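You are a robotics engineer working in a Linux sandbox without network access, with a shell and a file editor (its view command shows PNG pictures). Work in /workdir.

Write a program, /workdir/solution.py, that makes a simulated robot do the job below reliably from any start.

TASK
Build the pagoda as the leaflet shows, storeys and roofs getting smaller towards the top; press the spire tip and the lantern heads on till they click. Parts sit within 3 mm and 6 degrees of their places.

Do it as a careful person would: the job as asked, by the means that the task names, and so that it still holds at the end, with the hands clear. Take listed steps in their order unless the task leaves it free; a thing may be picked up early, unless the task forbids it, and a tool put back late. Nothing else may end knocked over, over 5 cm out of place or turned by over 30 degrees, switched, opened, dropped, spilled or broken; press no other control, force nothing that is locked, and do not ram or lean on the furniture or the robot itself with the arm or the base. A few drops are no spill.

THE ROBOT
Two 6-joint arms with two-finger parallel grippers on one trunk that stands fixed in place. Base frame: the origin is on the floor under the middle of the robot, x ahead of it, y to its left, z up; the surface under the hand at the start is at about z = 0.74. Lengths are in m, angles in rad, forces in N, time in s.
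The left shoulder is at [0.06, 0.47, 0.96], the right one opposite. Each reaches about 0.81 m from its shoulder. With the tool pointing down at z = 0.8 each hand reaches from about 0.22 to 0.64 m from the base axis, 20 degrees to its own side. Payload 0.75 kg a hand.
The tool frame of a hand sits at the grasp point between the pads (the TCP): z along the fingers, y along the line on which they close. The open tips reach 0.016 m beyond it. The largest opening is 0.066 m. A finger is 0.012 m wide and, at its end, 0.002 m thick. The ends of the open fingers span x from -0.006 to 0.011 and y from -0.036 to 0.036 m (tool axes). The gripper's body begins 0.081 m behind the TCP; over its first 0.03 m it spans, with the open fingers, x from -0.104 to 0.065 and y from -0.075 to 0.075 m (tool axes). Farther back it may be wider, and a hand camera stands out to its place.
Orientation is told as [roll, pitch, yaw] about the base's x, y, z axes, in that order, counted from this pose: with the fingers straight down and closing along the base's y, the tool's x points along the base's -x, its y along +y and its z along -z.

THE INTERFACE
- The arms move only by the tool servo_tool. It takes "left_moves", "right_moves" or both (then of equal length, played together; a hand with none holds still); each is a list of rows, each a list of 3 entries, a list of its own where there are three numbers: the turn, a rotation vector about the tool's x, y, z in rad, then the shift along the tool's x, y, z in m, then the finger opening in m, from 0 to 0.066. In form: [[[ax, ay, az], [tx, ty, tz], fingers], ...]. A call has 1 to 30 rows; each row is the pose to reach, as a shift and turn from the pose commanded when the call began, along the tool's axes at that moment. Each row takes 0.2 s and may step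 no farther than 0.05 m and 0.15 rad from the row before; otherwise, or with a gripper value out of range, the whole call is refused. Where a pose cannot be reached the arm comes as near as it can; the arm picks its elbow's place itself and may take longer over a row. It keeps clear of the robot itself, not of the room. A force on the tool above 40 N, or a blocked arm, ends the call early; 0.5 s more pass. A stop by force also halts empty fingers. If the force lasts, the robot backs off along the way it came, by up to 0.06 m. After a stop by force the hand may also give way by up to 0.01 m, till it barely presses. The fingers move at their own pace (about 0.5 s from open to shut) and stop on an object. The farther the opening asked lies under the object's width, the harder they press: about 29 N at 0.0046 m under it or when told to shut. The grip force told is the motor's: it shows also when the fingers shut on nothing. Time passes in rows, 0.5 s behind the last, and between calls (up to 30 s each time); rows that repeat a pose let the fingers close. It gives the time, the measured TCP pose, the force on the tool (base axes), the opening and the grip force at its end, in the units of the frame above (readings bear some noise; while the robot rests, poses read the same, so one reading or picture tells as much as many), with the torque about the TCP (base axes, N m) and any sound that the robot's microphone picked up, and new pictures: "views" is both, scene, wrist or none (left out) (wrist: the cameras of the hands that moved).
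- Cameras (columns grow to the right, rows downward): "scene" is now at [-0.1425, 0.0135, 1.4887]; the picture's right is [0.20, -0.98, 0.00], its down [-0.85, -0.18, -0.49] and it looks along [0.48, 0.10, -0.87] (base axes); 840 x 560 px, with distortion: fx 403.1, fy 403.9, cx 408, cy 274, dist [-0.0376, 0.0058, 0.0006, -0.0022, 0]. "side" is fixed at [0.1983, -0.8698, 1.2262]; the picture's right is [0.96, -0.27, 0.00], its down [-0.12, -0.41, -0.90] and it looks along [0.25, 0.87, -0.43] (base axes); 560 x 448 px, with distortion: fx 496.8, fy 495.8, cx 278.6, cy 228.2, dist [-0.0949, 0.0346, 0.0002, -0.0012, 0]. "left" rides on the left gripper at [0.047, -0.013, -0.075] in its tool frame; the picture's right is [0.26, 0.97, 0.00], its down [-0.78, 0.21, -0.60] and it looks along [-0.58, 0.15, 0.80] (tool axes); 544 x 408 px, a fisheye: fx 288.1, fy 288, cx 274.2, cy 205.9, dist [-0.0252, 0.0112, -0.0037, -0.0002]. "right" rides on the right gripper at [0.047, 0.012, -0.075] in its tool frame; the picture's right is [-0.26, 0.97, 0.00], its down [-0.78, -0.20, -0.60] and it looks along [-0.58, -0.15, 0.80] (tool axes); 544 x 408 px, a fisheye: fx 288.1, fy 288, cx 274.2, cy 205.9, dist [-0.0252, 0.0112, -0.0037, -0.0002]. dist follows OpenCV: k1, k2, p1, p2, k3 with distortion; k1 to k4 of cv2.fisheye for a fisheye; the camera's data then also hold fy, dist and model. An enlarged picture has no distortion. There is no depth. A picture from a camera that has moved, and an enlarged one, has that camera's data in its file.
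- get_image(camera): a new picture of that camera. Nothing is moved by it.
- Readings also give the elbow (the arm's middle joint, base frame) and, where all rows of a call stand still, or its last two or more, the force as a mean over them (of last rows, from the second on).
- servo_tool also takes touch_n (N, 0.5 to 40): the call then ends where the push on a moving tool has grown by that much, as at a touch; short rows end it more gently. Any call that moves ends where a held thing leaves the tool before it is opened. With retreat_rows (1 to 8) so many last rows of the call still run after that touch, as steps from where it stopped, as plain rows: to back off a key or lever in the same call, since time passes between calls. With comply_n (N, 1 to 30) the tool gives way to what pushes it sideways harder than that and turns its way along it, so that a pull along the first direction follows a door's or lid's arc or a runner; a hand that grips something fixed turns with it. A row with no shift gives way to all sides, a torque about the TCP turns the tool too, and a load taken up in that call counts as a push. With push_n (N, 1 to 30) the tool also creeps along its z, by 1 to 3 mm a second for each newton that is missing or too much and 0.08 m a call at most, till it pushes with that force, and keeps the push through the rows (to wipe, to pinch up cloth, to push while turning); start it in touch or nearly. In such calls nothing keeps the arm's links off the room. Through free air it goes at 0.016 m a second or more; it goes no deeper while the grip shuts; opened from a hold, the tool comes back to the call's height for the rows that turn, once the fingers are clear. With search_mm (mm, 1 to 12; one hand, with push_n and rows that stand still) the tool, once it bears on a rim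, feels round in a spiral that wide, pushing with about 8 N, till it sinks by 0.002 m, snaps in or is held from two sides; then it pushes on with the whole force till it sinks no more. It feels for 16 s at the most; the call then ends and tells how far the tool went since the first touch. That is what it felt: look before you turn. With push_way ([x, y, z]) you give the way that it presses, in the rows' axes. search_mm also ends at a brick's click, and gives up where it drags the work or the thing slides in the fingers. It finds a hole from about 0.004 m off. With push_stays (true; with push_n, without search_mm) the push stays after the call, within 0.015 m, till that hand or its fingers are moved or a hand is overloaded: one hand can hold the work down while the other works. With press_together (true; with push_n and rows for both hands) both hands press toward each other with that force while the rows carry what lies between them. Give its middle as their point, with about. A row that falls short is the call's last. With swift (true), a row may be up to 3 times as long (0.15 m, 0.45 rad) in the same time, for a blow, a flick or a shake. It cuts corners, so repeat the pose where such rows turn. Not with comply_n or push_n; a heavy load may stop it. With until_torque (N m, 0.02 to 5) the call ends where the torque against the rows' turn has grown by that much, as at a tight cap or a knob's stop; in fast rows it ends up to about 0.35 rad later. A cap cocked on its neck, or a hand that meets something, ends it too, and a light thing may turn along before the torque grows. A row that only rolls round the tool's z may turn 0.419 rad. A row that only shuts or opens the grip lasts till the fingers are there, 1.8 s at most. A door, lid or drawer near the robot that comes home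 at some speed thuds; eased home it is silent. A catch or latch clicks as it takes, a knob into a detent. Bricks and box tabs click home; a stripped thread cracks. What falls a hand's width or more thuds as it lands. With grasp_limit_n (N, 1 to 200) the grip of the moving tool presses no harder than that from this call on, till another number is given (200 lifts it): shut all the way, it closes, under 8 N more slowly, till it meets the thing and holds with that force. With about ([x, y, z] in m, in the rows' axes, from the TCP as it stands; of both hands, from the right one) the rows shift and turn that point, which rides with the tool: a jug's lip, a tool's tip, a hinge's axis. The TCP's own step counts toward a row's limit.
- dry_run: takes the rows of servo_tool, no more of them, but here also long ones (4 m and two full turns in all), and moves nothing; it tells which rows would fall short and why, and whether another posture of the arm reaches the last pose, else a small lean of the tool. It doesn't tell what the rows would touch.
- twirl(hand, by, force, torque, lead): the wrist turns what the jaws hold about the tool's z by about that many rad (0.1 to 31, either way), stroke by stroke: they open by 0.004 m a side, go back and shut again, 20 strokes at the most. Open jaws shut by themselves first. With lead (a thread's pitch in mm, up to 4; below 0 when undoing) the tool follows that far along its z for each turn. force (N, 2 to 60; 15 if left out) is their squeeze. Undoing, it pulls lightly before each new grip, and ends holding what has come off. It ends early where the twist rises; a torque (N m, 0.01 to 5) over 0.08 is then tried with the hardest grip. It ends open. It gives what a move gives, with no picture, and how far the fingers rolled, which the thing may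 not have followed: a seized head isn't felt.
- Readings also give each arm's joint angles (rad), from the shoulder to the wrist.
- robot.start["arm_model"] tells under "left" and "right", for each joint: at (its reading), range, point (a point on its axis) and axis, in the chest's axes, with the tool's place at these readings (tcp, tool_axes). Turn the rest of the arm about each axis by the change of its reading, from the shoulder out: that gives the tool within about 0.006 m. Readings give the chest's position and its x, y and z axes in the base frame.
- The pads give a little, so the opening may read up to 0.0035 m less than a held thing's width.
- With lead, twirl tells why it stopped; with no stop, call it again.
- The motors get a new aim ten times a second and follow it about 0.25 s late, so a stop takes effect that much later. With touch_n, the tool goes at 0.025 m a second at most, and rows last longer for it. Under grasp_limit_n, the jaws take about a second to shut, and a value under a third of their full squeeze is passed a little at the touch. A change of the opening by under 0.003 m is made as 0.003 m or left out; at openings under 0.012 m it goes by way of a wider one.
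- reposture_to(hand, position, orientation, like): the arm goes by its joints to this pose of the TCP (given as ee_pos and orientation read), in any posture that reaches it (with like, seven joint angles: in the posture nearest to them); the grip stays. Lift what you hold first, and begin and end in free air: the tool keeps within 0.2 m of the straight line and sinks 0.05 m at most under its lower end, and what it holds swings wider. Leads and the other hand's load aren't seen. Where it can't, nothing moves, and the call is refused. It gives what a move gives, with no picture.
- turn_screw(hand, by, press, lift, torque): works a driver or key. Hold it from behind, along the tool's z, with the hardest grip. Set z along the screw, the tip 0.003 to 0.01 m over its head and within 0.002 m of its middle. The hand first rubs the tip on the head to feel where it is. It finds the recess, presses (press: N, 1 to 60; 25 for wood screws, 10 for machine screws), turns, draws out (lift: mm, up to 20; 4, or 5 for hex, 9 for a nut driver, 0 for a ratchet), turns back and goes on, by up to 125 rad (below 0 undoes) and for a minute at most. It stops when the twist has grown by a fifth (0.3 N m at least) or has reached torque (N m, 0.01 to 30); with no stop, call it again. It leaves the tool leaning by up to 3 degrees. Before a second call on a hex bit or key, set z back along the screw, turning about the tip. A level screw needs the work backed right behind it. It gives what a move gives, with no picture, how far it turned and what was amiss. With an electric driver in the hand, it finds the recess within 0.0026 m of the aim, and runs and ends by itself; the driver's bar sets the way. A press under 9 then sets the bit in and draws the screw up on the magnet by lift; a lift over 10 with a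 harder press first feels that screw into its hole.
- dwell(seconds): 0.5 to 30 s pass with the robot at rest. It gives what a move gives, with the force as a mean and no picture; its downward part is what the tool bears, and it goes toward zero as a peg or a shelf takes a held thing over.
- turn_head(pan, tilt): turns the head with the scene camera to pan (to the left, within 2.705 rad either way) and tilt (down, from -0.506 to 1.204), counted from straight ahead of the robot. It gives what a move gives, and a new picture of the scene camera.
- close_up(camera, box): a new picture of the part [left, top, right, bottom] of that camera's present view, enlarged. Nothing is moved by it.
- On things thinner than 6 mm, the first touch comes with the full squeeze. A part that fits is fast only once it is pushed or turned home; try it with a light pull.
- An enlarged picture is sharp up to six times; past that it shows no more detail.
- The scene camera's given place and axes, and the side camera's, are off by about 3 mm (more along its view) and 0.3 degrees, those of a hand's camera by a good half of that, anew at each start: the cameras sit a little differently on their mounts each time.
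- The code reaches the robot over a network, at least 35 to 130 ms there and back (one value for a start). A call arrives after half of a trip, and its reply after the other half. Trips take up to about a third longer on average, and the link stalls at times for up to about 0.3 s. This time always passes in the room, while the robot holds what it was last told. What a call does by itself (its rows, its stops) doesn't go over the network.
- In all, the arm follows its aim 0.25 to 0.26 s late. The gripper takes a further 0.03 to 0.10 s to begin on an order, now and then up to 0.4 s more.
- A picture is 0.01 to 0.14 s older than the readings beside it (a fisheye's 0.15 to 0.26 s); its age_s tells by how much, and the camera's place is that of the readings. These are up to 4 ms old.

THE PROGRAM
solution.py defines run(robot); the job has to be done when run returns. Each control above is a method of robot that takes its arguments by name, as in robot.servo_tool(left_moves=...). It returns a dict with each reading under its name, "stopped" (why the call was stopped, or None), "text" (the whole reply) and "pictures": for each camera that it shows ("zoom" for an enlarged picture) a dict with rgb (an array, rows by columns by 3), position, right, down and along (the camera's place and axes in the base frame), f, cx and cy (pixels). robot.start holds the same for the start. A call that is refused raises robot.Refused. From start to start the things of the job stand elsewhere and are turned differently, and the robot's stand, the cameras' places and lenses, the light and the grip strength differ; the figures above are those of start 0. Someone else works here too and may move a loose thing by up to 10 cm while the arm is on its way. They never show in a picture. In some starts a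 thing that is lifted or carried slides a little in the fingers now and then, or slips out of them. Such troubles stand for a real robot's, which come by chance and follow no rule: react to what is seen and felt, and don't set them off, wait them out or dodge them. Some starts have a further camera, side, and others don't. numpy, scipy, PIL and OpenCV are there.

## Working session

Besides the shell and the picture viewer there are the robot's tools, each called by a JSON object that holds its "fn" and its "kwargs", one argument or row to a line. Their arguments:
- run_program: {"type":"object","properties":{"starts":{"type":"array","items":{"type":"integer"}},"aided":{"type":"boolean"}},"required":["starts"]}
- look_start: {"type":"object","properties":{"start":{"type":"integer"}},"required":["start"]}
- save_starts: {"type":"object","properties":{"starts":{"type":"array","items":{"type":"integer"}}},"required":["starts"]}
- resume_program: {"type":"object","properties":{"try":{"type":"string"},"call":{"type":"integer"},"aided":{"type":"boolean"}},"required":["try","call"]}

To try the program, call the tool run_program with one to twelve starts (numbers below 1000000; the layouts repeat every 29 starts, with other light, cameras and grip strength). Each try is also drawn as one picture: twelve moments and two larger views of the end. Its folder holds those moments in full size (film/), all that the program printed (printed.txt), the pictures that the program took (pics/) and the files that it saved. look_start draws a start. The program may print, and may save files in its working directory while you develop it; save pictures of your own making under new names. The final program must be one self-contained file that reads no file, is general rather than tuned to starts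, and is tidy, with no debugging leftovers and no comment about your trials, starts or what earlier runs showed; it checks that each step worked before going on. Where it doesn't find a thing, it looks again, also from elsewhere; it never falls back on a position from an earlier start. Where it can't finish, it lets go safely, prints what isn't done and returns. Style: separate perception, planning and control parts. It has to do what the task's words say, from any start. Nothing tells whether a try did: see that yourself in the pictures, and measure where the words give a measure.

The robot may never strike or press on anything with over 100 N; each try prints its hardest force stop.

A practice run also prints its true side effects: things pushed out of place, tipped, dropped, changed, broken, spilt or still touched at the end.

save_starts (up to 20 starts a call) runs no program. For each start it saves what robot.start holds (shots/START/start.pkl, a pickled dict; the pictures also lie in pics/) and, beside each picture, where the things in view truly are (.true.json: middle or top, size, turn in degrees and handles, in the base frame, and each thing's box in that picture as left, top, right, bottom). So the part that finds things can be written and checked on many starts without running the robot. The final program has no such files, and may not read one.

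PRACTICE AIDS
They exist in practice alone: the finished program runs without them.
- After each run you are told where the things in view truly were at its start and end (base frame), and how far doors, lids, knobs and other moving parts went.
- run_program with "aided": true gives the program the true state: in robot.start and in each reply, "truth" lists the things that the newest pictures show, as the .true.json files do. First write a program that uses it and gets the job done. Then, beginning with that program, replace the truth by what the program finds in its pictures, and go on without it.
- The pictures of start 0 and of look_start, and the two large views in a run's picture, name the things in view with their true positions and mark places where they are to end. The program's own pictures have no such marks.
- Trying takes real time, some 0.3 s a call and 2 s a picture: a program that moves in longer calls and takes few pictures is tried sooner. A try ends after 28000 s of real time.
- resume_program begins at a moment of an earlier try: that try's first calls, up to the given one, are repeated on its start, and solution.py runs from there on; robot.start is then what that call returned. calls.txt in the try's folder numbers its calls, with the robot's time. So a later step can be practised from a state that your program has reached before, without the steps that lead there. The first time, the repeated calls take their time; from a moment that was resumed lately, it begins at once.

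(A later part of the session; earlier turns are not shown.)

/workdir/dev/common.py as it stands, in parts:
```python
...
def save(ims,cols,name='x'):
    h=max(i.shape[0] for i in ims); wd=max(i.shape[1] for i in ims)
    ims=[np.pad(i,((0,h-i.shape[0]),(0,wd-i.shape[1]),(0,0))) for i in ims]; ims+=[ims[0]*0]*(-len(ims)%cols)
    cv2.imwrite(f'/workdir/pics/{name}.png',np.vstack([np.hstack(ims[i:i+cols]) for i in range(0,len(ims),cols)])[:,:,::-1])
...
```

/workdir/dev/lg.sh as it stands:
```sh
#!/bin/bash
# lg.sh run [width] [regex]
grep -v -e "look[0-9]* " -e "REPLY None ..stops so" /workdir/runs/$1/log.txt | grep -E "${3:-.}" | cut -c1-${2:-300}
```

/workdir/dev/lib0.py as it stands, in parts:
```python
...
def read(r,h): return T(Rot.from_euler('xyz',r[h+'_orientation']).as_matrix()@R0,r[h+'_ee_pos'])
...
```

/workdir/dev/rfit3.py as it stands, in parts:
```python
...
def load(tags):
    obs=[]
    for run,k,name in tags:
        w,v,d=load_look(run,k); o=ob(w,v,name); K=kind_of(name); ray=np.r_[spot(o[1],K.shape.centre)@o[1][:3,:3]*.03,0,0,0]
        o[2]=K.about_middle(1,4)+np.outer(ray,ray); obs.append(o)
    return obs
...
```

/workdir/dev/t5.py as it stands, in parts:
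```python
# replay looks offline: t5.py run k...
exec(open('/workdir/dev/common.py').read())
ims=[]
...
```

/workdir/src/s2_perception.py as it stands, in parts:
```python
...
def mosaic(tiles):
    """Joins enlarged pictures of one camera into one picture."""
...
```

View /workdir/runs/035_start86/film.png

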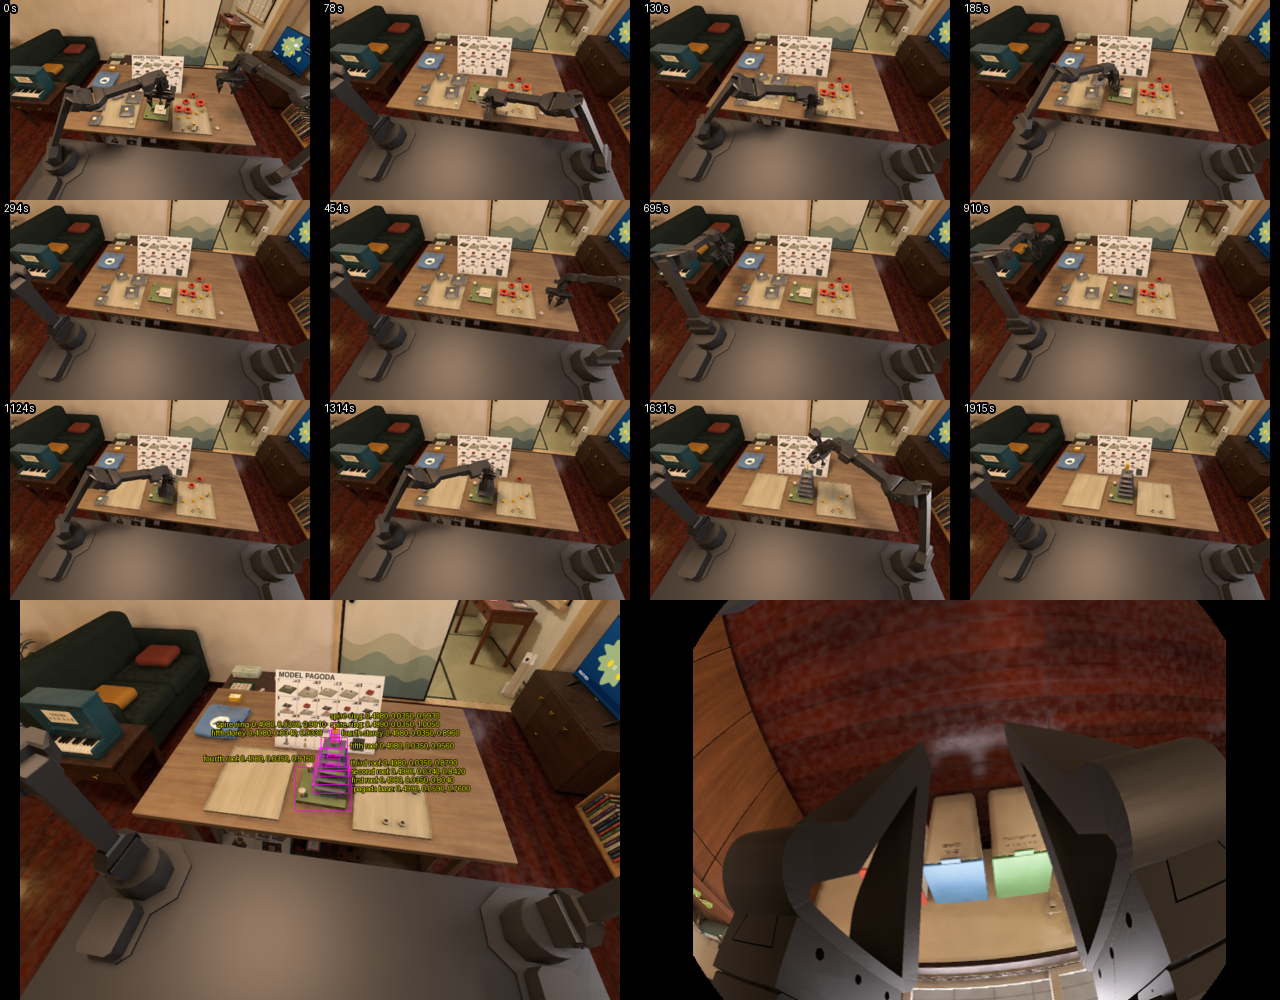

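```bash
cd /workdir; dev/lg.sh 035_start86 240 | awk '/head 2/{f=1} f' | head -150
```

```text
[ 285   657] PICK head 2 right [ 396. -354.  761.] lean15 o36 q[0.28 0.56 1.88 0.11 0.95 0.28]
[ 293   669]   approach up [-1.5 -0.3 -3.5] [-0.4 0.5 -0.2] n 3 tilt [-0.1 0.2 0.0]
[ 296   672]   grasp w-2.4 [-0.3 -1.3 0.2 0.2 -0.0 -0.3]
[ 297   678] PUT_DOWN head 2 right [347.   0. 761.] lean15 o36 q[ 1.11  0.87  1.24 -0.29  0.93 -1.87]
[ 303   700]   lower [0.1 0.3 -8.2]5 [0.0 0.2 -8.1]11 tilt [-0.0 0.0 -0.1]
[ 310   717] PICK head 2 left [357.  -0. 763.] lean0 o36 q[-1.01  0.97  1.01 -0.    1.16 -1.01]
[ 324   738]   approach up [0.3 0.2 -3.0] [0.5 -0.7 1.8] n 3 tilt [-0.3 -0.1 -0.2]
[ 327   742]   grasp w-2.4 [-0.3 -0.8 -1.3 0.2 -0.0 -0.3]
[ 328   745] MOUNT head 2 left [447. 130. 801.] lean0 o36 q[-0.72  0.75  1.3  -0.    1.09 -0.67]
[ 333   760] PRINT Trouble: the head 2 isn't as it was.
[ 333   760] RECOVER
[ 342   776]   ENTER tip scene [412 -201 755] tilt 90 0.85
[ 342   776] SURVEY missing [] 4s
[ 342   783] PUT_DOWN head 2 left [357. 108. 764.] lean1 o49 q[-0.89  0.68  1.58  0.01  0.87 -0.89]
[ 351   810]   lower [-0.9 0.8 -15.1]2 [-1.1 0.8 -12.8]2 [-1.1 0.7 -10.3]2 [-0.9 0.9 -7.8]3 [-1.2 0.9 -7.2]5 [-1.7 1.4 -7.1]8 tilt [0.1 0.2 0.1]
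[ 355   816] RECOVER
[ 365   830] SURVEY missing [] 1s
[ 365   831] PICK head 2 left [357. 107. 763.] lean0 o49 q[-0.89  0.69  1.57 -0.    0.88 -0.88]
[ 373   850]   approach up [0.1 0.3 0.4] n 3 tilt [0.3 0.1 -0.1]
[ 376   854]   grasp w-2.4 [0.3 -0.2 0.3 -0.1 0.2 -0.1]
[ 377   857] MOUNT head 2 left [443. 128. 799.] lean0 o36 q[-0.73  0.75  1.3   0.    1.09  0.89]
[ 392   894]   approach up [0.3 -0.3 -2.9] [1.4 -0.4 1.5] [-0.9 0.5 -0.6] [-0.7 -0.7 -0.3] [-0.1 0.1 -0.4] n 9 tilt [0.2 0.1 0.0]
[ 398   903]   lower [1.6 -1.7 -13.7]3 [-1.0 0.8 -12.5]4 [0.1 -0.2 -11.5]5 [-0.2 0.3 -11.0]5 [-0.3 0.3 -10.8]7 [-0.5 0.7 -10.4]9 tilt [0.3 0.2 -0.1]
[ 405   914]   press y0 x-0 [-0.71 0.74 1.30 -0.06 1.12 0.87] [-0.2 0.2 4.7]12 [0.6 -0.4 3.9]13 [0.7 -0.6 3.9]12 [-0.1 0.3 3.1]15 [-0.2 0.3 3.0]16 [-1.1 0.6 3.3]10 [-0.9 0.4 3.4]7
[ 406   916]   push_on True pin in part [-0.2 -0.9 4.7] tilt 0
[ 411   926]   seat head 2 [0.0 0.2 5.3] tilt 1.2 truth err None
[ 411   926] PRESS head 2
[ 418   935]   approach up [-0.1 0.7 -3.6] [0.1 0.6 0.6] n 3 tilt [0.0 0.0 0.1]
[ 431   954] REPLY stopped (left hand): the held thing left the tool; the commanded pose is now the measured one ['heard: snap', 'stopped (left hand): the held thing left the tool; the commanded pose is now the measured one']
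[ 439   965]   press y-0 x-0 [-0.71 0.72 1.31 -0.06 1.13 1.29] [0.8 -1.0 7.1]2w6 [-0.7 0.4 6.9]1w6 [0.7 -0.7 6.5]3w6 [-0.8 0.4 6.7]4w7 [-0.9 0.4 6.4]7w7 [-1.0 0.9 6.0]9w7 [-0.8 0.7 6.1]10w7 [0.5 -0.8 6.1]13w7 [0.5 0.1 5.7]15w7 [0.6 0.4 5.1]
[ 444   975]   seat head 2 [-2.7 1.4 1.8] tilt 8.4 truth err None
[ 444   975] PRINT Trouble: the head 2 leans.
[ 444   975] RECOVER
[ 454   989] SURVEY missing [] 2s
[ 454   989] PRESS head 2
[ 464  1006]   approach up [0.2 -0.7 -2.8] [0.9 -1.1 1.2] [-0.1 0.7 -0.6] n 5 tilt [0.1 -0.0 -0.0]
[ 484  1033]   press y-0 x1 [-0.69 0.73 1.29 -0.06 1.16 -1.84] [3.2 -2.6 4.2]0*w7 [1.3 -0.7 4.2]-2*w7 [0.8 -0.8 4.2]-1*w7 [1.1 -1.0 4.2]-1*w7 [-0.9 0.5 4.5]0*w7 [-0.0 -0.1 4.0]1*w7 [-0.6 0.5 2.9]2*w7 [-0.8 1.4 2.8]5*w6 [-0.9 1.4 2.6]8*w6 [0
[ 489  1043]   seat head 2 [-3.2 1.9 0.8] tilt 8.9 truth err None
[ 489  1043] PRINT Trouble: the head 2 leans.
[ 489  1043] RECOVER
[ 499  1057] SURVEY missing [] 2s
[ 499  1057] PRESS head 2
[ 507  1073]   approach up [-0.1 0.1 -3.8] [0.5 -0.3 -0.1] n 3 tilt [0.1 -0.1 -0.1]
[ 523  1100]   press y-0 x1 [-0.69 0.73 1.29 -0.07 1.16 -1.84] [4.0 -2.5 2.6]1*w7 [2.9 -1.5 2.7]0*w7 [0.5 -0.4 3.0]1*w7 [0.9 -0.7 3.0]1*w7 [-0.5 -0.2 2.9]4*w7 [-0.3 0.8 2.8]6*w7 [-0.3 0.8 2.8]8*w7 [-0.1 0.8 2.5]10*w7 [0.9 -0.2 2.0]11*w7 [-1
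[ 528  1110]   seat head 2 [0.6 -0.1 0.9] tilt 0.8 truth err None
[ 530  1117] PICK storey 1 right [ 602. -278.  765.] lean30 o66 q[0.17 0.99 1.06 0.6  1.08 1.46]
[ 539  1129]   approach up [2.0 2.4 0.8] [0.3 -0.3 0.4] n 4 tilt [-0.1 0.1 -0.1]
[ 543  1133]   grasp w-1.0 [-0.2 0.2 1.1 -0.1 0.1 0.5]
[ 544  1136] MOUNT storey 1 right [501.  29. 789.] lean30 o66 q[0.74 1.15 0.65 0.43 1.   2.19]
[ 556  1156]   approach up [-0.3 -1.1 -3.8] [3.5 -0.7 -4.0] [-1.8 -0.3 -2.7] [-1.5 -0.7 -2.3] [-0.6 -0.2 -1.1] n 8 tilt [-0.1 0.3 0.0]
[ 560  1161]   lower [-0.8 -0.0 -3.6]1 [-0.8 -0.1 -2.4]2 [-0.5 -0.5 -1.9]4 [-0.2 0.0 1.4]1 tilt [0.0 -0.1 -0.3]
[ 561  1163]   lower [-0.5 0.2 -0.3]-4 tilt [-0.0 0.1 -0.0]
[ 565  1171]   seat storey 1 [-0.0 -0.5 0.6] tilt 1.4 truth err None
[ 568  1180] PICK roof 1 left [610. 272. 784.] lean30 o35 q[-0.18  0.99  0.99 -0.57  1.13 -1.51]
[ 578  1194]   approach up [-0.2 -2.5 -1.7] [1.1 -0.8 0.8] [0.7 -0.2 0.7] n 5 tilt [0.1 0.1 0.1]
[ 582  1199]   grasp w-0.7 [0.4 -0.9 -2.0 0.1 -0.0 0.2]
[ 583  1201] MOUNT roof 1 left [491.  36. 828.] lean30 o35 q[-0.91  0.85  1.11  0.51  0.89  2.01]
[ 597  1235]   approach up [1.6 -0.3 -1.2] [0.5 0.5 -0.1] [0.7 0.4 0.2] [-0.4 0.4 0.2] n 8 tilt [0.4 0.1 0.0]
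[ 599  1238]   lower [0.6 -0.1 -1.5]2 [0.9 -0.6 2.1]1 tilt [-0.4 -0.4 0.2]
[ 599  1238]   lower tilt [-0.4 -0.4 0.2]
[ 603  1244]   seat roof 1 [0.1 0.7 0.2] tilt 0.2 truth err None
[ 606  1255] PICK storey 2 right [ 529. -107.  765.] lean30 o62 q[0.51 0.94 1.15 0.61 0.87 1.72]
[ 616  1269]   approach up [-0.9 2.4 -2.7] [1.1 -1.1 0.1] [0.4 -0.3 0.1] n 5 tilt [0.0 -0.2 0.2]
[ 619  1273]   grasp w-1.1 [0.5 -1.0 -0.3 0.3 -0.1 0.4]
[ 620  1276] MOUNT storey 2 right [501.  29. 829.] lean30 o62 q[0.74 1.1  0.61 0.41 1.08 2.23]
[ 627  1291]   approach up [0.0 -0.3 -2.9] [0.4 1.0 2.2] n 3 tilt [0.3 -0.4 -0.2]
[ 630  1298]   lower [-0.2 0.2 -2.4]-1 [-0.2 0.1 -2.2]-3 [-0.0 0.1 0.6]2 tilt [-0.1 0.1 -0.1]
[ 637  1311]   lower [0.6 1.0 -1.8]3 [0.6 0.9 -1.7]3 [-0.1 0.2 -1.5]-2 [0.2 0.2 -1.6]3 [0.2 0.2 -1.6]4 [0.0 0.0 -1.6]7 [-0.2 -0.6 -1.1]8 tilt [-0.2 0.0 -0.4]
[ 641  1321]   seat storey 2 [0.2 -0.5 -0.2] tilt 1.0 truth err None
[ 644  1330] PICK roof 2 left [478. 273. 784.] lean30 o35 q[-0.6   0.85  1.26  0.39  1.4   0.71]
[ 652  1342]   approach up [-0.6 2.5 -3.5] [0.4 -0.2 0.9] n 3 tilt [-0.1 0.0 0.1]
[ 655  1345]   grasp w-0.7 [-0.2 -0.5 0.5 -0.1 0.1 0.3]
[ 656  1348] MOUNT roof 2 left [493.  37. 864.] lean30 o35 q[-0.91  0.8   1.08  0.48  0.96  2.06]
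[ 664  1371]   approach up [0.6 -2.9 2.0] n 4 tilt [-0.6 -0.4 0.1]
[ 665  1373]   lower [0.8 -1.1 0.6]2 tilt [-0.6 -0.1 0.1]
[ 666  1376]   lower [0.6 -0.5 0.2]6 tilt [-0.3 -0.0 0.1]
[ 670  1398]   seat roof 2 [-0.8 0.1 -0.0] tilt 0.4 truth err None
[ 673  1408] PICK storey 3 right [ 523. -164.  768.] lean0 o57 q[0.58 0.95 1.02 0.   1.17 0.63]
[ 681  1422]   approach up [0.6 0.5 0.9] n 3 tilt [0.3 -0.3 0.3]
[ 684  1426]   grasp w-1.1 [-0.1 0.0 -0.1 0.1 -0.1 -0.1]
[ 685  1429] PUT_DOWN storey 3 right [357.  -0. 763.] lean0 o57 q[ 1.01  0.97  1.01  0.    1.16 -2.14]
[ 692  1449]   lower [0.5 -1.5 -11.6]2 [0.4 -0.7 -8.1]4 [0.4 -0.7 -8.1]7 tilt [0.0 0.3 -0.3]
[ 699  1466] PICK storey 3 left [353.   1. 759.] lean30 o57 q[-1.18  0.86  1.35  0.67  0.84  1.52]
[ 711  1485]   approach up [1.0 -1.9 -1.6] [-0.6 1.9 -1.1] [6.8 -2.2 -2.3] [0.3 -0.3 0.3] n 6 tilt [-0.5 -0.2 -0.1]
[ 714  1488]   grasp w-1.1 [-0.4 -1.0 1.1 0.3 0.1 -0.4]
[ 715  1491] MOUNT storey 3 left [494.  37. 865.] lean30 o57 q[-0.91  0.8   1.07  0.48  0.97  2.07]
[ 726  1514]   approach up [0.7 -1.4 0.5] [-0.7 0.7 -1.4] [-0.1 0.3 -0.8] n 6 tilt [0.0 -0.2 0.1]
[ 728  1518]   lower [-0.6 0.0 -4.3]3 [0.2 0.1 0.2]2 tilt [0.1 0.1 -0.0]
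[ 729  1520]   lower [-0.0 0.1 -0.3]2 tilt [0.1 0.0 -0.2]
[ 734  1529]   seat storey 3 [-0.3 0.4 0.4] tilt 1.4 truth err None
[ 734  1529] PICK roof 3 left [631. 418. 784.] lean30 o35 q[ 0.06  0.83  1.3  -0.62  0.83 -1.72]
[ 744  1546]   approach up [1.9 -1.7 -1.5] [-0.7 0.5 -1.4] n 4 tilt [-0.3 0.6 -0.0]
[ 747  1550]   grasp w-0.7 [0.5 0.7 0.6 -0.2 -0.2 0.1]
[ 748  1553] MOUNT roof 3 left [493.  37. 902.] lean30 o35 q[-0.91  0.76  1.02  0.45  1.05  2.12]
[ 761  1590]   approach up [1.9 -0.5 -0.5] [0.2 -0.4 0.3] [0.2 -0.3 0.3] n 6 tilt [0.1 -0.2 0.2]
[ 763  1593]   lower [-0.0 -0.7 -2.7]2 [-0.4 -0.1 0.3]1 tilt [-0.0 -0.0 -0.0]
[ 765  1598]   lower [-0.1 -0.1 -1.5]3 [-0.4 0.2 0.6]3 tilt [-0.0 -0.0 -0.0]
[ 769  1608]   seat roof 3 [-0.4 0.3 -0.4] tilt 0.3 truth err None
[ 772  1618] PICK storey 4 right [ 607. -156.  768.] lean15 o52 q[ 0.52  1.07  0.8   0.02  1.01 -0.07]
[ 785  1637]   approach up [2.0 1.3 -0.8] [2.2 0.4 2.3] [1.3 4.0 -3.8] [1.7 0.3 1.2] [1.9 3.3 -4.5] [0.6 0.1 1.0] n 8 tilt [0.2 -0.1 -0.3]
[ 788  1641]   grasp w-1.2 [-2.2 0.8 -1.6 -0.1 -0.2 -0.2]
[ 789  1644] PUT_DOWN storey 4 right [361.   3. 765.] lean15 o52 q[ 0.95  0.83  1.3   0.21  0.81 -0.75]
[ 798  1663]   lower [0.0 -1.3 -13.3]2 [-0.9 -1.1 -10.3]2 [-1.1 -1.1 -7.8]6 [0.1 -0.8 -8.0]5 [0.2 -0.7 -8.0]8 tilt [-0.2 -0.1 -0.2]
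[ 805  1679] PICK storey 4 left [354.   1. 759.] lean30 o52 q[-1.18  0.86  1.36  0.67  0.83  1.53]
[ 814  1697]   approach up [7.3 -2.3 -4.1] [2.5 -0.2 -2.1] [-0.7 -0.6 -0.1] n 3 tilt [0.1 -0.1 -0.2]
[ 817  1700]   grasp w-1.2 [2.2 1.2 -0.6 0.3 0.4 0.3]
[ 818  1703] MOUNT storey 4 left [496.  37. 906.] lean30 o52 q[-0.91  0.76  1.01  0.46  1.05  2.12]
[ 831  1730]   approach up [-0.4 -1.1 -3.4] [-0.4 0.7 -0.1] [0.2 0.7 -0.1] [-0.0 -0.1 -0.4] n 8 tilt [0.1 -0.1 -0.3]
[ 834  1737]   lower [-0.2 0.7 -5.5]4 [-0.6 1.0 -5.5]6 [1.5 -1.0 3.3]2 tilt [-0.6 -0.3 0.2]
[ 835  1740]   lower [0.7 -0.5 -0.5]4 tilt [-0.3 -0.3 0.2]
[ 840  1751]   seat storey 4 [0.1 0.9 0.4] tilt 1.0 truth err None
[ 840  1751] PICK roof 4 left [375. 476. 780.] lean26 o35 q[-0.25  0.38  2.21  0.65  0.77  0.82]
[ 850  1764]   approach up [-2.7 1.8 -3.9] [-0.3 0.4 -0.7] n 4 tilt [-0.0 0.3 0.2]
[ 853  1767]   grasp w-1.1 [-0.4 -0.5 -0.2 0.1 -0.0 0.1]
[ 854  1769] MOUNT roof 4 left [492.  37. 940.] lean30 o35 q[-0.91  0.72  0.96  0.43  1.14  2.16]
[ 863  1794]   approach up [1.2 -1.4 2.4] [0.3 -4.8 -3.7] [1.5 -1.1 2.5] n 4 tilt [-0.4 -0.4 -0.1]
[ 865  1799]   lower [0.1 0.5 -2.4]2 [0.2 -0.2 0.3]-2 tilt [-0.3 -0.1 -0.1]
[ 867  1805]   lower [-0.1 0.4 -2.1]0 [-0.2 0.2 -0.2]2 tilt [0.0 0.1 -0.0]
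[ 871  1814]   seat roof 4 [0.2 0.0 -0.1] tilt 0.9 truth err None
[ 874  1825] PICK storey 5 right [ 692. -223.  763.] lean30 o47 q[ 0.39  1.12  0.79 -0.08  0.71  0.15]
[ 884  1841]   approach up [2.4 1.0 -1.8] [-0.1 1.4 0.2] [-0.1 -0.3 -0.0] n 5 tilt [-0.1 0.1 -0.1]
[ 887  1844]   grasp w-1.3 [-0.9 -0.7 -0.3 0.1 -0.2 -0.3]
[ 888  1848] PUT_DOWN storey 5 right [362.  36. 764.] lean30 o47 q[ 1.17  0.89  1.26 -0.62  0.74  1.32]
[ 895  1872]   lower [-0.3 0.2 -10.9]2 [-0.0 -1.9 -8.3]3 [-0.7 -3.1 -8.7]6 tilt [-0.7 0.2 -0.1]
[ 902  1890] PICK storey 5 left [356.  39. 759.] lean30 o47 q[-1.16  0.83  1.4   0.66  0.93  1.32]
[ 912  1912]   approach up [-0.4 0.7 -0.6] n 4 tilt [-0.1 -0.3 -0.1]
[ 916  1916]   grasp w-1.3 [0.7 2.2 -0.5 -0.3 -0.0 -0.1]
[ 917  1920] MOUNT storey 5 left [494.  38. 943.] lean30 o47 q[-0.91  0.73  0.94  0.43  1.15  2.17]
[ 928  1942]   approach up [-0.3 -0.7 -4.3] [1.2 0.7 1.0] [-0.1 -0.3 0.5] n 6 tilt [0.0 -0.0 -0.0]
[ 930  1946]   lower [0.1 0.4 -2.7]4 [0.4 0.5 0.8]0 tilt [-0.1 -0.1 0.0]
[ 931  1948]   lower [-0.1 -0.5 0.4]2 tilt [-0.1 -0.1 -0.0]
[ 936  1958]   seat storey 5 [1.1 0.5 0.3] tilt 2.3 truth err None
[ 936  1959] PICK roof 5 left [498. 490. 778.] lean27 o35 q[-0.15  0.69  1.6   0.5   1.09  0.93]
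[ 945  1973]   approach up [-2.0 0.7 -3.4] [-0.6 0.7 -0.8] n 4 tilt [-0.0 -0.2 -0.1]
[ 948  1977]   grasp w-1.1 [0.1 -0.1 0.8 0.2 -0.1 0.3]
[ 949  1980] MOUNT roof 5 left [494.  38. 975.] lean30 o35 q[-0.91  0.72  0.84  0.41  1.25  2.22]
[ 960  2007]   approach up [1.6 -2.5 2.7] [-0.5 0.6 -2.9] [0.1 0.1 -0.1] n 6 tilt [0.3 -0.1 0.2]
[ 964  2016]   lower [-0.3 0.4 -3.2]1 [-0.4 0.7 -3.3]2 [-0.1 0.6 -2.4]1 [0.4 0.5 1.3]4 tilt [-0.0 0.0 -0.1]
[ 965  2020]   lower [0.1 0.1 1.1]5 tilt [-0.2 0.1 -0.0]
[ 969  2029]   seat roof 5 [-0.3 -0.5 -0.3] tilt 0.6 truth err None
[ 972  2043] PICK spire right [ 531. -285.  789.] lean45 o19 q[0.09 0.77 1.54 0.97 1.02 1.04]
[ 981  2056]   approach up [-1.7 3.1 -2.4] [-0.1 -0.4 0.0] n 4 tilt [0.4 -0.2 -0.1]
[ 985  2061]   grasp w-1.8 [-0.5 1.1 -0.1 -0.1 -0.0 -0.1]
[ 986  2065] MOUNT spire right [ 491.   32. 1003.] lean45 o19 q[ 0.96  0.67  0.95 -0.45  0.85 -2.48]
[ 997  2103]   approach up [0.9 0.5 0.7] [0.2 0.1 -0.7] n 4 tilt [-0.1 -0.0 -0.1]
[ 999  2106]   lower [0.6 -0.8 -4.2]4 [-0.2 0.0 -1.1]2 tilt [0.0 0.0 0.2]
[1005  2115]   lower [0.3 0.0 -8.6]1 [0.1 -0.2 -4.2]3 [-0.0 0.0 -1.6]2 [0.1 0.0 -1.9]0 [-0.0 -0.1 -2.0]1 [-0.0 0.0 -0.4]2 tilt [0.0 -0.0 0.1]
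[1010  2129]   seat spire [-0.2 0.1 0.8] tilt 0.7 truth err None
[1010  2132] PICK ring 1 right [ 471. -175.  766.] lean45 o34 q[ 0.34  0.87  1.43  0.91  1.1  -2.15]
[1019  2148]   approach up [-2.5 2.6 -2.6] [-0.1 -0.5 -0.2] n 4 tilt [-0.1 -0.1 0.2]
```

```bash
cd /workdir; ls runs/035_start86/pics | wc -l; ls runs/035_start86/pics | sort -n | tail -24; for n in 60 63 74 78 80 86; do echo == $n; dev/lg.sh 035_start$n 200 "seat (head|tip|post|spire|stairs)|push_on|PRINT|heard"; done
```

```text
484
1259_right.json
1259_right.png
1260_zoom.json
1260_zoom.png
1265_left.json
1265_left.png
1266_zoom.json
1266_zoom.png
1288_left.json
1288_left.png
1289_zoom.json
1289_zoom.png
1295_zoom.json
1295_zoom.png
1296_zoom.json
1296_zoom.png
1297_zoom.json
1297_zoom.png
1298_zoom.json
1298_zoom.png
1299_zoom.json
1299_zoom.png
1300_zoom.json
1300_zoom.png
== 60
[  81   263]   seat stairs [0.0 0.1 -1.2] tilt 0.3 truth err None
[ 114   342]   seat post 1 [-0.1 -0.1 0.8] tilt 0.0 truth err None
[ 154   421]   seat post 2 [-0.4 0.9 0.8] tilt 0.2 truth err None
[ 193   505]   push_on True pin in part [-0.4 0.1 4.3] tilt 0
[ 198   517]   seat head 1 [-0.2 -0.3 5.2] tilt 1.4 truth err None
[ 216   543] REPLY None ['heard: snap']
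[ 231   566]   seat head 1 [-0.0 0.3 0.7] tilt 0.5 truth err None
[ 266   637] REPLY None ['heard: snap']
[ 271   646]   push_on True pin in part [0.1 -0.3 8.8] tilt 0
[ 276   655]   seat head 2 [-0.5 0.4 1.3] tilt 0.5 truth err None
[ 751  1546]   seat spire [-0.1 0.0 0.5] tilt 0.6 truth err None
[ 970  2158] REPLY None ['heard: snap']
[ 976  2190]   push_on True pin in part [-0.8 -0.9 11.1] tilt 0
[ 981  2209]   seat tip [0.2 0.1 -0.0] tilt 0.6 truth err None
[ 991  2223] PRINT The pagoda is built.
[ 991  2224] PRINT calls 991 looks 174 real 2224s cpu 227s
== 63
[  16   163] PRINT Trouble: the stairs isn't as it was.
[  83   320]   seat stairs [-0.3 -0.3 -0.9] tilt 0.3 truth err None
[ 115   380]   seat post 1 [-0.4 -0.4 1.1] tilt 0.2 truth err None
[ 149   446]   seat post 2 [0.1 -0.3 0.8] tilt 0.5 truth err None
[ 190   529]   push_on True pin in part [0.6 0.3 5.5] tilt 9
[ 195   540]   seat head 1 [0.1 -0.5 4.8] tilt 5.1 truth err None
[ 218   574] REPLY None ['heard: snap']
[ 228   594]   seat head 1 [0.5 -0.1 0.7] tilt 0.1 truth err None
[ 271   686]   push_on True pin in part [0.2 0.1 3.9] tilt 0
[ 276   700]   seat head 2 [-0.1 0.2 5.2] tilt 1.5 truth err None
[ 298   743] REPLY None ['heard: snap']
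[ 308   762]   seat head 2 [0.2 0.0 0.8] tilt 0.1 truth err None
[ 787  1731]   seat spire [-0.6 -0.4 0.1] tilt 0.6 truth err None
[ 998  2363]   push_on True pin in part [-1.0 0.2 6.8] tilt 2
[1003  2387]   seat tip [-0.7 -0.5 3.9] tilt 1.9 truth err None
[1024  2455] REPLY None ['heard: snap']
[1033  2492]   seat tip [0.5 -0.9 -0.6] tilt 1.7 truth err None
[1044  2509] PRINT The pagoda is built.
[1044  2509] PRINT calls 1044 looks 186 real 2509s cpu 271s
== 74
[  82   327]   seat stairs [-0.0 -0.1 -0.6] tilt 0.3 truth err None
[ 145   458]   seat post 1 [-0.3 -0.1 0.6] tilt 0.0 truth err None
[ 187   618]   seat post 2 [0.3 -0.4 0.8] tilt 0.2 truth err None
[ 226   697] REPLY None ['heard: snap']
[ 233   707]   push_on True pin in part [0.7 0.1 9.5] tilt 0
[ 238   718]   seat head 1 [-0.1 -0.2 0.6] tilt 0.2 truth err None
[ 283   811]   push_on True pin in part [1.1 -0.4 4.2] tilt 0
[ 288   820]   seat head 2 [0.3 0.1 5.2] tilt 0.5 truth err None
[ 315   865] REPLY None ['heard: snap']
[ 324   880]   seat head 2 [-0.2 0.0 0.6] tilt 1.5 truth err None
[ 894  2034]   seat spire [-1.0 0.1 -0.1] tilt 0.8 truth err None
[1143  2725] REPLY None ['heard: snap']
[1148  2755]   push_on True pin in part [-1.3 -0.1 10.6] tilt 0
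[1153  2771]   seat tip [-0.2 -0.0 0.1] tilt 0.6 truth err None
[1163  2786] PRINT The pagoda is built.
[1163  2786] PRINT calls 1163 looks 192 real 2786s cpu 312s
== 78
[  83   267]   seat stairs [-0.1 0.3 -1.4] tilt 0.3 truth err None
[ 142   400]   seat post 1 [-0.4 0.4 0.6] tilt 0.2 truth err None
[ 174   468]   seat post 2 [0.3 0.2 0.5] tilt 0.4 truth err None
[ 214   550] REPLY None ['heard: snap']
[ 222   563]   push_on True pin in part [0.2 0.1 8.6] tilt 0
[ 227   573]   seat head 1 [0.1 0.2 1.2] tilt 0.4 truth err None
[ 296   735]   push_on True pin in part [0.5 -1.0 5.9] tilt 0
[ 301   745]   seat head 2 [0.2 -0.5 4.1] tilt 0.5 truth err None
[ 319   768] REPLY None ['heard: snap']
[ 331   787]   seat head 2 [0.1 0.1 0.8] tilt 0.6 truth err None
[ 447  1015] PRINT Trouble: the left arm was stopped: stopped in row 7 (left hand): the held thing left the tool; the commanded pose is now the measured one.
[ 750  1673]   seat spire [-0.1 -0.0 0.7] tilt 0.7 truth err None
[1030  2497]   push_on True pin in part [0.3 -0.6 5.2] tilt 28
[1035  2522]   seat tip [0.3 0.1 8.1] tilt 30.5 truth err None
[1070  2646] REPLY None ['heard: snap']
[1081  2692]   seat tip [0.4 1.3 -0.3] tilt 1.1 truth err None
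[1092  2711] PRINT The pagoda is built.
[1092  2711] PRINT calls 1092 looks 179 real 2711s cpu 248s
== 80
[  71   233]   seat stairs [0.5 -0.4 -1.1] tilt 0.8 truth err None
[ 128   359]   seat post 1 [-0.3 -0.3 0.3] tilt 0.1 truth err None
[ 170   438]   seat post 2 [0.8 -0.6 0.2] tilt 0.2 truth err None
[ 204   501] REPLY None ['heard: snap']
[ 211   512]   push_on True pin in part [0.5 -0.2 11.2] tilt 0
[ 216   523]   seat head 1 [0.6 -0.1 0.8] tilt 0.1 truth err None
[ 260   616] REPLY None ['heard: snap']
[ 264   623]   push_on True pin in part [-0.7 0.3 11.4] tilt 1
[ 269   633]   seat head 2 [0.6 0.0 0.7] tilt 0.1 truth err None
[ 745  1565]   seat spire [-0.1 -0.0 -0.2] tilt 0.3 truth err None
[ 973  2271]   push_on True pin in part [-0.4 0.5 7.0] tilt 3
[ 978  2295]   seat tip [0.5 -0.8 4.3] tilt 3.3 truth err None
[1009  2400] REPLY None ['heard: snap']
[1020  2448]   seat tip [1.4 -0.7 -0.8] tilt 2.4 truth err None
[1030  2466] PRINT The pagoda is built.
[1030  2466] PRINT calls 1030 looks 179 real 2466s cpu 245s
== 86
[ 120   325]   seat stairs [0.1 0.3 -1.1] tilt 0.4 truth err None
[ 148   374]   seat post 1 [0.3 -0.4 1.5] tilt 0.3 truth err None
[ 210   503]   seat post 2 [-0.3 -0.2 1.4] tilt 0.2 truth err None
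[ 243   579]   push_on True pin in part [-0.1 -0.0 4.2] tilt 3
[ 248   592]   seat head 1 [-0.4 0.6 5.3] tilt 2.7 truth err None
[ 273   625] REPLY None ['heard: snap']
[ 283   642]   seat head 1 [0.2 0.1 0.5] tilt 0.8 truth err None
[ 333   760] PRINT Trouble: the head 2 isn't as it was.
[ 406   916]   push_on True pin in part [-0.2 -0.9 4.7] tilt 0
[ 411   926]   seat head 2 [0.0 0.2 5.3] tilt 1.2 truth err None
[ 431   954] REPLY stopped (left hand): the held thing left the tool; the commanded pose is now the measured one ['heard: snap', 'stopped (left hand): the held thing left the tool; the commanded pose 
[ 444   975]   seat head 2 [-2.7 1.4 1.8] tilt 8.4 truth err None
[ 444   975] PRINT Trouble: the head 2 leans.
[ 489  1043]   seat head 2 [-3.2 1.9 0.8] tilt 8.9 truth err None
[ 489  1043] PRINT Trouble: the head 2 leans.
[ 528  1110]   seat head 2 [0.6 -0.1 0.9] tilt 0.8 truth err None
[1010  2129]   seat spire [-0.2 0.1 0.8] tilt 0.7 truth err None
[1192  2676]   push_on True pin in part [-0.2 0.9 7.0] tilt 2
[1197  2700]   seat tip [-0.1 -0.1 3.3] tilt 1.5 truth err None
[1214  2756] REPLY None ['heard: snap']
[1226  2810]   seat tip [-0.3 0.4 -0.4] tilt 1.4 truth err None
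[1236  2825] PRINT The pagoda is built.
[1236  2825] PRINT calls 1236 looks 208 real 2825s cpu 237s
```

```bash
cd /workdir; cat runs/035_start86/pics/1300_zoom.json; echo; tail -12 runs/035_start86/calls.txt | cut -c1-220; cat dev/common.py | head -60
```

```text
{"position": [-0.1323, 0.0112, 1.5001], "right": [0.1484, -0.9889, 0.0], "down": [-0.7749, -0.1162, -0.6214], "along": [0.6145, 0.0922, -0.7835], "f": 1530.4, "cx": -430.4, "cy": 109.5, "age_s": 0.05}
1225 1901.7 s get_image
1226 1902.5 s close_up
1227 1904.6 s reposture_to
1228 1910.0 s servo_tool
1229 1914.0 s servo_tool
1230 1914.7 s reposture_to
1231 1914.8 s close_up
1232 1914.9 s close_up
1233 1915.0 s close_up
1234 1915.0 s close_up
1235 1915.1 s close_up
1236 1915.2 s close_up
import pickle,sys,time,glob,os
for f in sorted(glob.glob('/workdir/src/s[0-9]_*.py')): exec(compile(open(f).read(),f,'exec'))
np.set_printoptions(precision=3,suppress=True,linewidth=180)
def readpose(r,h):
    M=shift(*r[h+'_ee_pos']); M[:3,:3]=Rotation.from_euler('xyz',r[h+'_orientation']).as_matrix(); return M@TOOL_DOWN
def parked_world(s):
    st=pickle.load(open(f'/workdir/shots/{s%29}/start.pkl','rb'))
    w=World({h:(readpose(st,h),given_pose(st['pictures'][h])) for h in SIDES}); w.scores={}
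    for h,sg in (('left',1),('right',-1)):
        w.read_arm(h,inverse(h,shift(.1,.78*sg,1.1)@spin(2,1.45*sg)@TOOL_DOWN),.066)
    return w
def overlay(w,view,names=None,scale=1,label=True,gamma=1):
    im=cv2.resize((255*(view.rgb.clip(0,255)/255)**gamma).astype(np.uint8),None,fx=scale,fy=scale,interpolation=cv2.INTER_CUBIC)
    for n in (names or sorted(w.things)):
        sh=kind_of(n).shape; M=w.belief.relative(view.camera,n)[0]
        o=Outline(view,sh,M,w.screens(view,spot(M,sh.centre),sh.radius,[n]))
        for p in (o.pixels+.5)*scale-.5: cv2.circle(im,tuple(int(x*16) for x in p),14,(0,255,255),-1,cv2.LINE_AA,4)
        if label and len(o): cv2.putText(im,n,tuple(int(x*scale) for x in o.pixels.min(0)),0,.5,(255,255,255),1,cv2.LINE_AA)
    return im
def load_survey(s):
    d=pickle.load(open(f'../runs/010_start{s}/survey.pkl','rb')); w=parked_world(s)
    w.belief.__dict__,w.things=pickle.load(open(f'w{s}.pkl','rb'))
    return d,w,View('scene',mosaic(d['tiles']))
def crop(w,v,name=None,point=None,half=50,scale=4,names=None,dots=True):
    p=v.pixels(spot(w.belief.relative(v.camera,name)[0],kind_of(name).shape.centre) if point is None else spot(invert(w.pose(v.camera)),np.array(point)))
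    x,y=(p-half).astype(int); A=np.array([[scale,0,-scale*x+(scale-1)/2],[0,scale,-scale*y+(scale-1)/2]],float)
    im=cv2.warpAffine(v.rgb.clip(0,255).astype(np.uint8),A,(2*half*scale,)*2,flags=cv2.INTER_CUBIC)
    for n in (names or ([name] if name else sorted(w.things))) if dots else ():
        sh=kind_of(n).shape; M=w.belief.relative(v.camera,n)[0]
        o=Outline(v,sh,M,w.screens(v,spot(M,sh.centre),sh.radius,[n]))
        for q in o.pixels@A[:,:2]+A[:,2]: cv2.circle(im,tuple(int(x*16) for x in q),20,(0,255,255),-1,cv2.LINE_AA,4)
    return im
def save(ims,cols,name='x'):
    h=max(i.shape[0] for i in ims); wd=max(i.shape[1] for i in ims)
    ims=[np.pad(i,((0,h-i.shape[0]),(0,wd-i.shape[1]),(0,0))) for i in ims]; ims+=[ims[0]*0]*(-len(ims)%cols)
    cv2.imwrite(f'/workdir/pics/{name}.png',np.vstack([np.hstack(ims[i:i+cols]) for i in range(0,len(ims),cols)])[:,:,::-1])
TN={'pagoda base':'base','stone stairs':'stairs','spire':'spire','spire ring':'ring'}
for i,o in enumerate('first second third fourth fifth'.split()): TN[o+' storey']=f'storey {i+1}'; TN[o+' roof']=f'roof {i+1}'
def errors(w,truth):
    out={}
    for t in truth:
        n=TN.get(t['name'])
        if n is None: continue
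        c=[m for m in w.things if m==n or (n=='ring' and m.startswith('ring'))]
        if not c: continue
        e=[(spot(w.pose(m),kind_of(m).shape.centre)-t['centre'])*1e3 for m in c]; k=int(np.argmin(norm(e,axis=1))); M=w.pose(c[k]); f=kind_of(c[k]).folds
        out[c[k]]=np.r_[e[k],0 if f==ROUND else (np.degrees(np.arctan2(M[1,0],M[0,0]))-t['yaw']+180/f)%(360/f)-180/f]
    return out
def load_look(run,k,when='post'):
    d=pickle.load(open(f'/workdir/runs/{run}/look{k}.pkl','rb'))
    w=parked_world(0); w.belief.__dict__,w.things,w.table,op,w.last_seen_from=d[when]; w.seated=d.get('seated',set())
    for h in SIDES: w.opening[h]=op[h]; w.hands[h]=hand_shape(op[h])
    v=View.__new__(View); v.__dict__=d['view']; v.rgb=cv2.imdecode(v.rgb,1).astype(np.float32); v.image=cv2.GaussianBlur(np.sqrt(v.rgb+10),(0,0),.7)
    v.glare=(cv2.GaussianBlur(v.rgb.min(2),(0,0),2)>240).astype(np.uint8)
    return w,v,d
```

```bash
cd /workdir; cat src/s5_control.py
```

```text
# ======================================================================================================
# Control
# ======================================================================================================

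# How far each joint stays behind its aim after turning forwards, and backwards; refined while the arm works.
USUAL_LAG = np.array([[-5, 7, 4, -3, -3, -4], [5, 35, 14, 3, 2, 4]]) * 1e-3
STICKING = np.array([1.5, 1.0, 2.0, 3.0, 2.5, 4.0]) * 1e-3
RUN_UPS = np.array(list(itertools.product((-1, 1), repeat=6))) * np.array([8, 12, 10, 16, 18, 16]) * 1e-3
JOINT_STIFFNESS = np.array([70.0, 265.0, 227.0, 45.0, 65.0, 20.0])
STEERING = np.array([0.05, 0.15, 0.15, 1.0, 1.0, 0.0])  # small corrections are left to the wrist, which sticks least
# Forces: a touch, one that sets a part square, the most that a grip holds against, the most that is used.
TOUCH, SQUARING, SLIPPING, HARDEST = 5.5, 14.0, 12.5, 33.0


class Trouble(Exception):
    """Something isn't as believed. The cure is to back off and look again."""


def read_pose(reply, side):
    pose = shift(*reply[f"{side}_ee_pos"])
    pose[:3, :3] = Rotation.from_euler("xyz", reply[f"{side}_orientation"]).as_matrix()
    return pose @ TOOL_DOWN


class Arm:
    """Moves one arm. Its joints stick, so each is aimed beyond its goal by the lag it has in that direction."""

    def __init__(self, rig, side):
        self.rig, self.side, self.world = rig, side, rig.world
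        self.aim, self.grip = self.reading, 0.066
        self.lags, self.backwards = USUAL_LAG.copy(), np.zeros(6, int)

    @property
    def reading(self):
        return self.world.belief.readings[self.side]

    @property
    def tool(self):
        return self.world.pose(f"{self.side} hand")

    @property
    def force(self):
        """How hard the tool presses down; about 2 N of it are the joints' friction."""
        return self.rig.forces[self.side][2]

    @property
    def lag(self):
        return self.lags[self.backwards, range(6)]

    def reading_for(self, tool):
        belief = self.world.belief
        return inverse(self.side, tool @ invert(belief.local[f"{self.side} hand"])) - belief.offsets[self.side]

    def jacobian(self, point):
        return arm_jacobian(self.side, self.reading + self.world.belief.offsets[self.side], spot(self.tool, point))

    def error(self, goal, point):
        """The way from the tool to a goal, for a point on the tool, in the base's axes."""
        return np.r_[spot(goal, point) - spot(self.tool, point), untwist(goal @ invert(self.tool))[3:]]

    def send(self, aims, grips=(), rests=2):
        """Plays joint aims, then finger openings, then rows at rest."""
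        aims = list(densify(self.side, [self.aim, *aims], 0.035, 0.12)[1:])
        rows = [(aim, self.grip) for aim in aims] + [((aims or [self.aim])[-1], grip) for grip in grips]
        rows += rows[-1:] * rests
        for first in range(0, len(rows), 24):
            chunk, origin = rows[first:first + 24], invert(forward(self.side, self.aim))
            steps = [untwist(origin @ forward(self.side, aim)).tolist() for aim, _ in chunk]
            moves = [[step[3:], step[:3], float(grip)] for step, (_, grip) in zip(steps, chunk)]
            reply = self.rig.call("servo_tool", views="none", **{f"{self.side}_moves": moves})
            self.aim, self.grip = chunk[-1]
            self.heed(reply)

    def set_aim(self, aim):
        """A short move by the joints, which is more exact than rows are."""
        pose = forward(self.side, aim) @ TOOL_DOWN
        reply = self.rig.call("reposture_to", hand=self.side, position=pose[:3, 3].tolist(),
                              orientation=Rotation.from_matrix(pose[:3, :3]).as_euler("xyz").tolist(),
                              like=self.rig.joint_angles[self.side])
        self.aim = aim
        self.heed(reply)

    def heed(self, reply):
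        """A stop is trouble, unless it only tells that empty fingers have come off something they pressed on."""
        reason = reply["stopped"] or "out of reach" * ("out of reach" in reply["text"])
        if reason:
            self.aim = self.reading
            if self.world.held(self.side) or "left the tool" not in reason:
                raise Trouble(f"the {self.side} arm was stopped: {reason}")

    def aims_along(self, path):
        """Aims that lead through joint readings; a joint that turns back first takes up its slack."""
        aims, before, moved = [], self.reading, np.zeros(6, bool)
        for goal in path:
            moving = abs(goal - before) > STICKING
            self.backwards = np.where(moving, goal < before, self.backwards)
            if not aims:
                aims.append(self.aim + 0.8 * moving * (before - self.lag - self.aim))
            before, moved = np.where(moving, goal, before), moved | moving
            aims.append(np.where(moved, before - self.lag, self.aim))
        return aims

    def travel(self, goal):
        """Goes to joint angles by a way that is clear."""
        way = transit(self.world, self.side, goal, self.grip)
        if way is None:
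            raise Trouble(f"the {self.side} arm has no clear way")
        self.send(self.aims_along(self.reading_for(forward(self.side, densify(self.side, way, 0.03, 0.1)[1:]))))

    def line(self, *goals, stride=0.008):
        """Goes in straight lines."""
        poses = [self.tool]
        for goal in goals:
            start = poses[-1]
            way = untwist(invert(start) @ goal)
            count = int(max(norm(way[:3]) / stride, norm(way[3:]) / 0.05)) + 1
            poses += [start @ twist(way * (k + 1) / count) for k in range(count)]
        self.send(self.aims_along(self.reading_for(np.array(poses[1:]))))

    def fingers(self, *openings):
        self.send([], openings, rests=1)

    def step(self, goal, learning=0.0):
        """A short move to joint readings; in free air it can teach the lags."""
        moving = abs(goal - self.reading) > STICKING
        self.set_aim(self.aims_along([goal])[-1])
        if learning and self.force > 2 * TOUCH:
            raise Trouble(f"the {self.side} hand has met something")
        self.lags[self.backwards, range(6)] += learning * moving * (self.reading - goal)
        self.lags = np.clip(self.lags, USUAL_LAG - 0.025, USUAL_LAG + 0.025)

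    def approach(self, goal, point, onward, leeway):
        """Brings a point on the tool to its goal, ready to go on in the direction onward.

        Joints that slide come to rest more evenly than joints that are nudged, so each trial takes a run-up.
        The first stops short, as the lags aren't known yet. A tool that has overshot isn't drawn back.
        """
        target, short = (self.reading_for(shift(*-way * onward) @ goal) for way in (0, 0.003))
        astray = norm(RUN_UPS @ self.jacobian(point)[:3].T - 0.009 * onward, axis=1)
        run_up = RUN_UPS[np.argmin(astray + 1.3 * np.maximum(0, np.sign(RUN_UPS) * (short - target)).sum(1))]
        self.step(short - run_up, 0.5)
        self.step(short, 0.9)
        for trial in range(6):
            if trial or norm(np.cross(self.error(goal, point)[:3], onward)) > 1.5 * leeway[0]:
                self.step(target - run_up, 0.5)
            self.step(target, 0.5)
            error = self.error(goal, point)
            if (abs(error) < leeway * (1 + 0.25 * trial)).all() or error[:3] @ onward < -0.002:
                break

    def bear_down(self, goal, point, force):
        """Adds this much downward force at a point on the tool, and steers that point over its goal."""
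        reach, aside = self.jacobian(point)[:3], self.error(goal, point)[:3] * [1, 1, 0]
        steering = STEERING * (np.linalg.pinv(reach * STEERING) @ aside) * min(0.6, 2 * MM / norm(aside))
        self.set_aim(self.aim + steering - force * reach[2] / JOINT_STIFFNESS)

    def lower(self, goal, point, firm, stride=0.004):
        """Goes down to the goal in short steps, or until something bears a firm push. Tells how far above it ends."""
        height, stuck = -self.error(goal, point)[2], 0
        while height > 1.2 * MM and stuck < 7 and self.force < firm + (0 if stuck else 4):
            if self.force > TOUCH:
                self.bear_down(goal, point, 2.5)
            else:
                self.step(self.reading_for(raised(goal, max(height - stride, 0) - stuck * MM)))
            before, height = height, -self.error(goal, point)[2]
            stuck = stuck + 1 if before - height < MM else 0
        return height

    def press(self, goal, point, most):
        """Pushes down towards the goal, harder and harder until it clicks, then on to set the part square.

        The push grows only while the point is over its goal. It ends if the point slips aside or sinks too deep.
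        """
        held_firm, nearest = 0, np.inf
        for _ in range(40):
            error, clicked = self.error(goal, point), self.rig.task in self.rig.clicked
            aside, firm = norm(error[:2]), self.force > (SQUARING if clicked else most)
            held_firm, nearest = held_firm + firm, min(nearest, aside)
            if held_firm > 2 or aside > nearest + 0.005 or error[2] > 0.003 * clicked:
                break
            self.bear_down(goal, point, 0.0 if firm or aside > 1.2 * MM else 3.0)
        for _ in range(8):
            if self.force > 1.5 * TOUCH:
                self.bear_down(goal, point, -min(0.4 * self.force, 7.0))

    def relax(self):
        """Takes the load off the joints without moving."""
        self.set_aim(self.reading - self.lags.mean(0))


class Rig:
    """The robot, with the world as its readings and pictures tell it. A click counts for the part named by task."""

    def __init__(self, robot):
        self.robot, start = robot, robot.start
        self.joint_angles, self.forces = {}, {}
        self.task, self.clicked, self.thudded = None, set(), False
        self.world = World({side: (read_pose(start, side), given_pose(start["pictures"][side])) for side in SIDES})
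        self.take(start)
        self.arms = {side: Arm(self, side) for side in SIDES}
        self.views = {side: View(side, start["pictures"][side]) for side in SIDES}

    def take(self, reply):
        for side in SIDES:
            if f"{side}_ee_pos" in reply:
                self.world.read_arm(side, inverse(side, read_pose(reply, side)), reply[f"{side}_grip_width"])
                self.joint_angles[side] = list(reply[f"{side}_joint angles"])
                self.forces[side] = reply[f"{side}_ft_force"]
        heard = reply["text"].partition("heard:")[2].partition("\n")[0]
        if "click" in heard or "snap" in heard:
            self.clicked.add(self.task)
        self.thudded |= "thud" in heard
        return reply

    def call(self, control, **arguments):
        try:
            return self.take(getattr(self.robot, control)(**arguments))
        except self.robot.Refused as refusal:
            raise Trouble(f"{control} was refused: {refusal}") from refusal

    def picture(self, camera):
        self.views[camera] = View(camera, self.call("get_image", camera=camera)["pictures"][camera])
        return self.views[camera]

    def close_up(self, camera, points, columns=1, rows=1):
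        """An enlarged picture, in so many tiles, of the part of a camera's view that holds these points."""
        wide = self.views[camera]
        pixels = np.clip(wide.pixels(apply(invert(self.world.pose(camera)), points)), 0, wide.size)
        low, high, count = pixels.min(0), pixels.max(0), np.array([columns, rows])
        aspect = np.array([1.0, 2 / 3 if camera == "scene" else 1.0])
        size = np.minimum(aspect * max(100, (((high - low) / count + 12) / aspect).max()), wide.size)
        tiles = []
        for index in itertools.product(range(columns), range(rows)):
            corner = np.clip(low + (high - low) * (np.array(index) + 0.5) / count - size / 2, 0, wide.size - size)
            box = [int(value) for value in np.r_[corner, corner + size]]
            tiles.append(self.call("close_up", camera=camera, box=box)["pictures"]["zoom"])
        return View(camera, mosaic(tiles))
```

```bash
cd /workdir; cat > dev/endv.py <<'EOF'
# endv.py RUN [RUN...] -> pics/x.png : enlarged last survey around the green base
exec(open('/workdir/dev/common.py').read())
import json
ims=[]
for run in sys.argv[1:]:
    fs=sorted(glob.glob(f'/workdir/runs/{run}/pics/*_zoom.json'),key=lambda f:int(os.path.basename(f).split('_')[0]))
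    fs=[f for f in fs if json.load(open(f))['position'][2]>1.4][-6:]
    tiles=[]
    for f in fs:
        d=json.load(open(f)); d['rgb']=cv2.imread(f[:-4]+'png')[:,:,::-1].copy(); tiles.append(d)
    m=mosaic(tiles); im=np.asarray(m['rgb']).clip(0,255).astype(np.uint8)
    g=cv2.GaussianBlur(im.astype(np.float32),(0,0),2)
    green=((g[...,1]>g[...,0]*0.93)&(g[...,1]>g[...,2]*1.35)&(g[...,1]>40)).astype(np.float32)
    s=cv2.GaussianBlur(green,(0,0),50); y,x=np.unravel_index(s.argmax(),s.shape)
    A=np.array([[1.15,0,-(x-170)*1.15],[0,1.15,-(y-330)*1.15]])
    c=cv2.warpAffine(im,A,(440,560),flags=cv2.INTER_CUBIC); c=(255*(c/255.)**0.8).astype(np.uint8)
    cv2.putText(c,run,(4,16),0,.55,(255,255,255),1,cv2.LINE_AA); ims.append(c)
save(ims,min(3,len(ims)))
EOF
python dev/endv.py 035_start{60,63,74,78,80,86}
```

```text
(no output)
```

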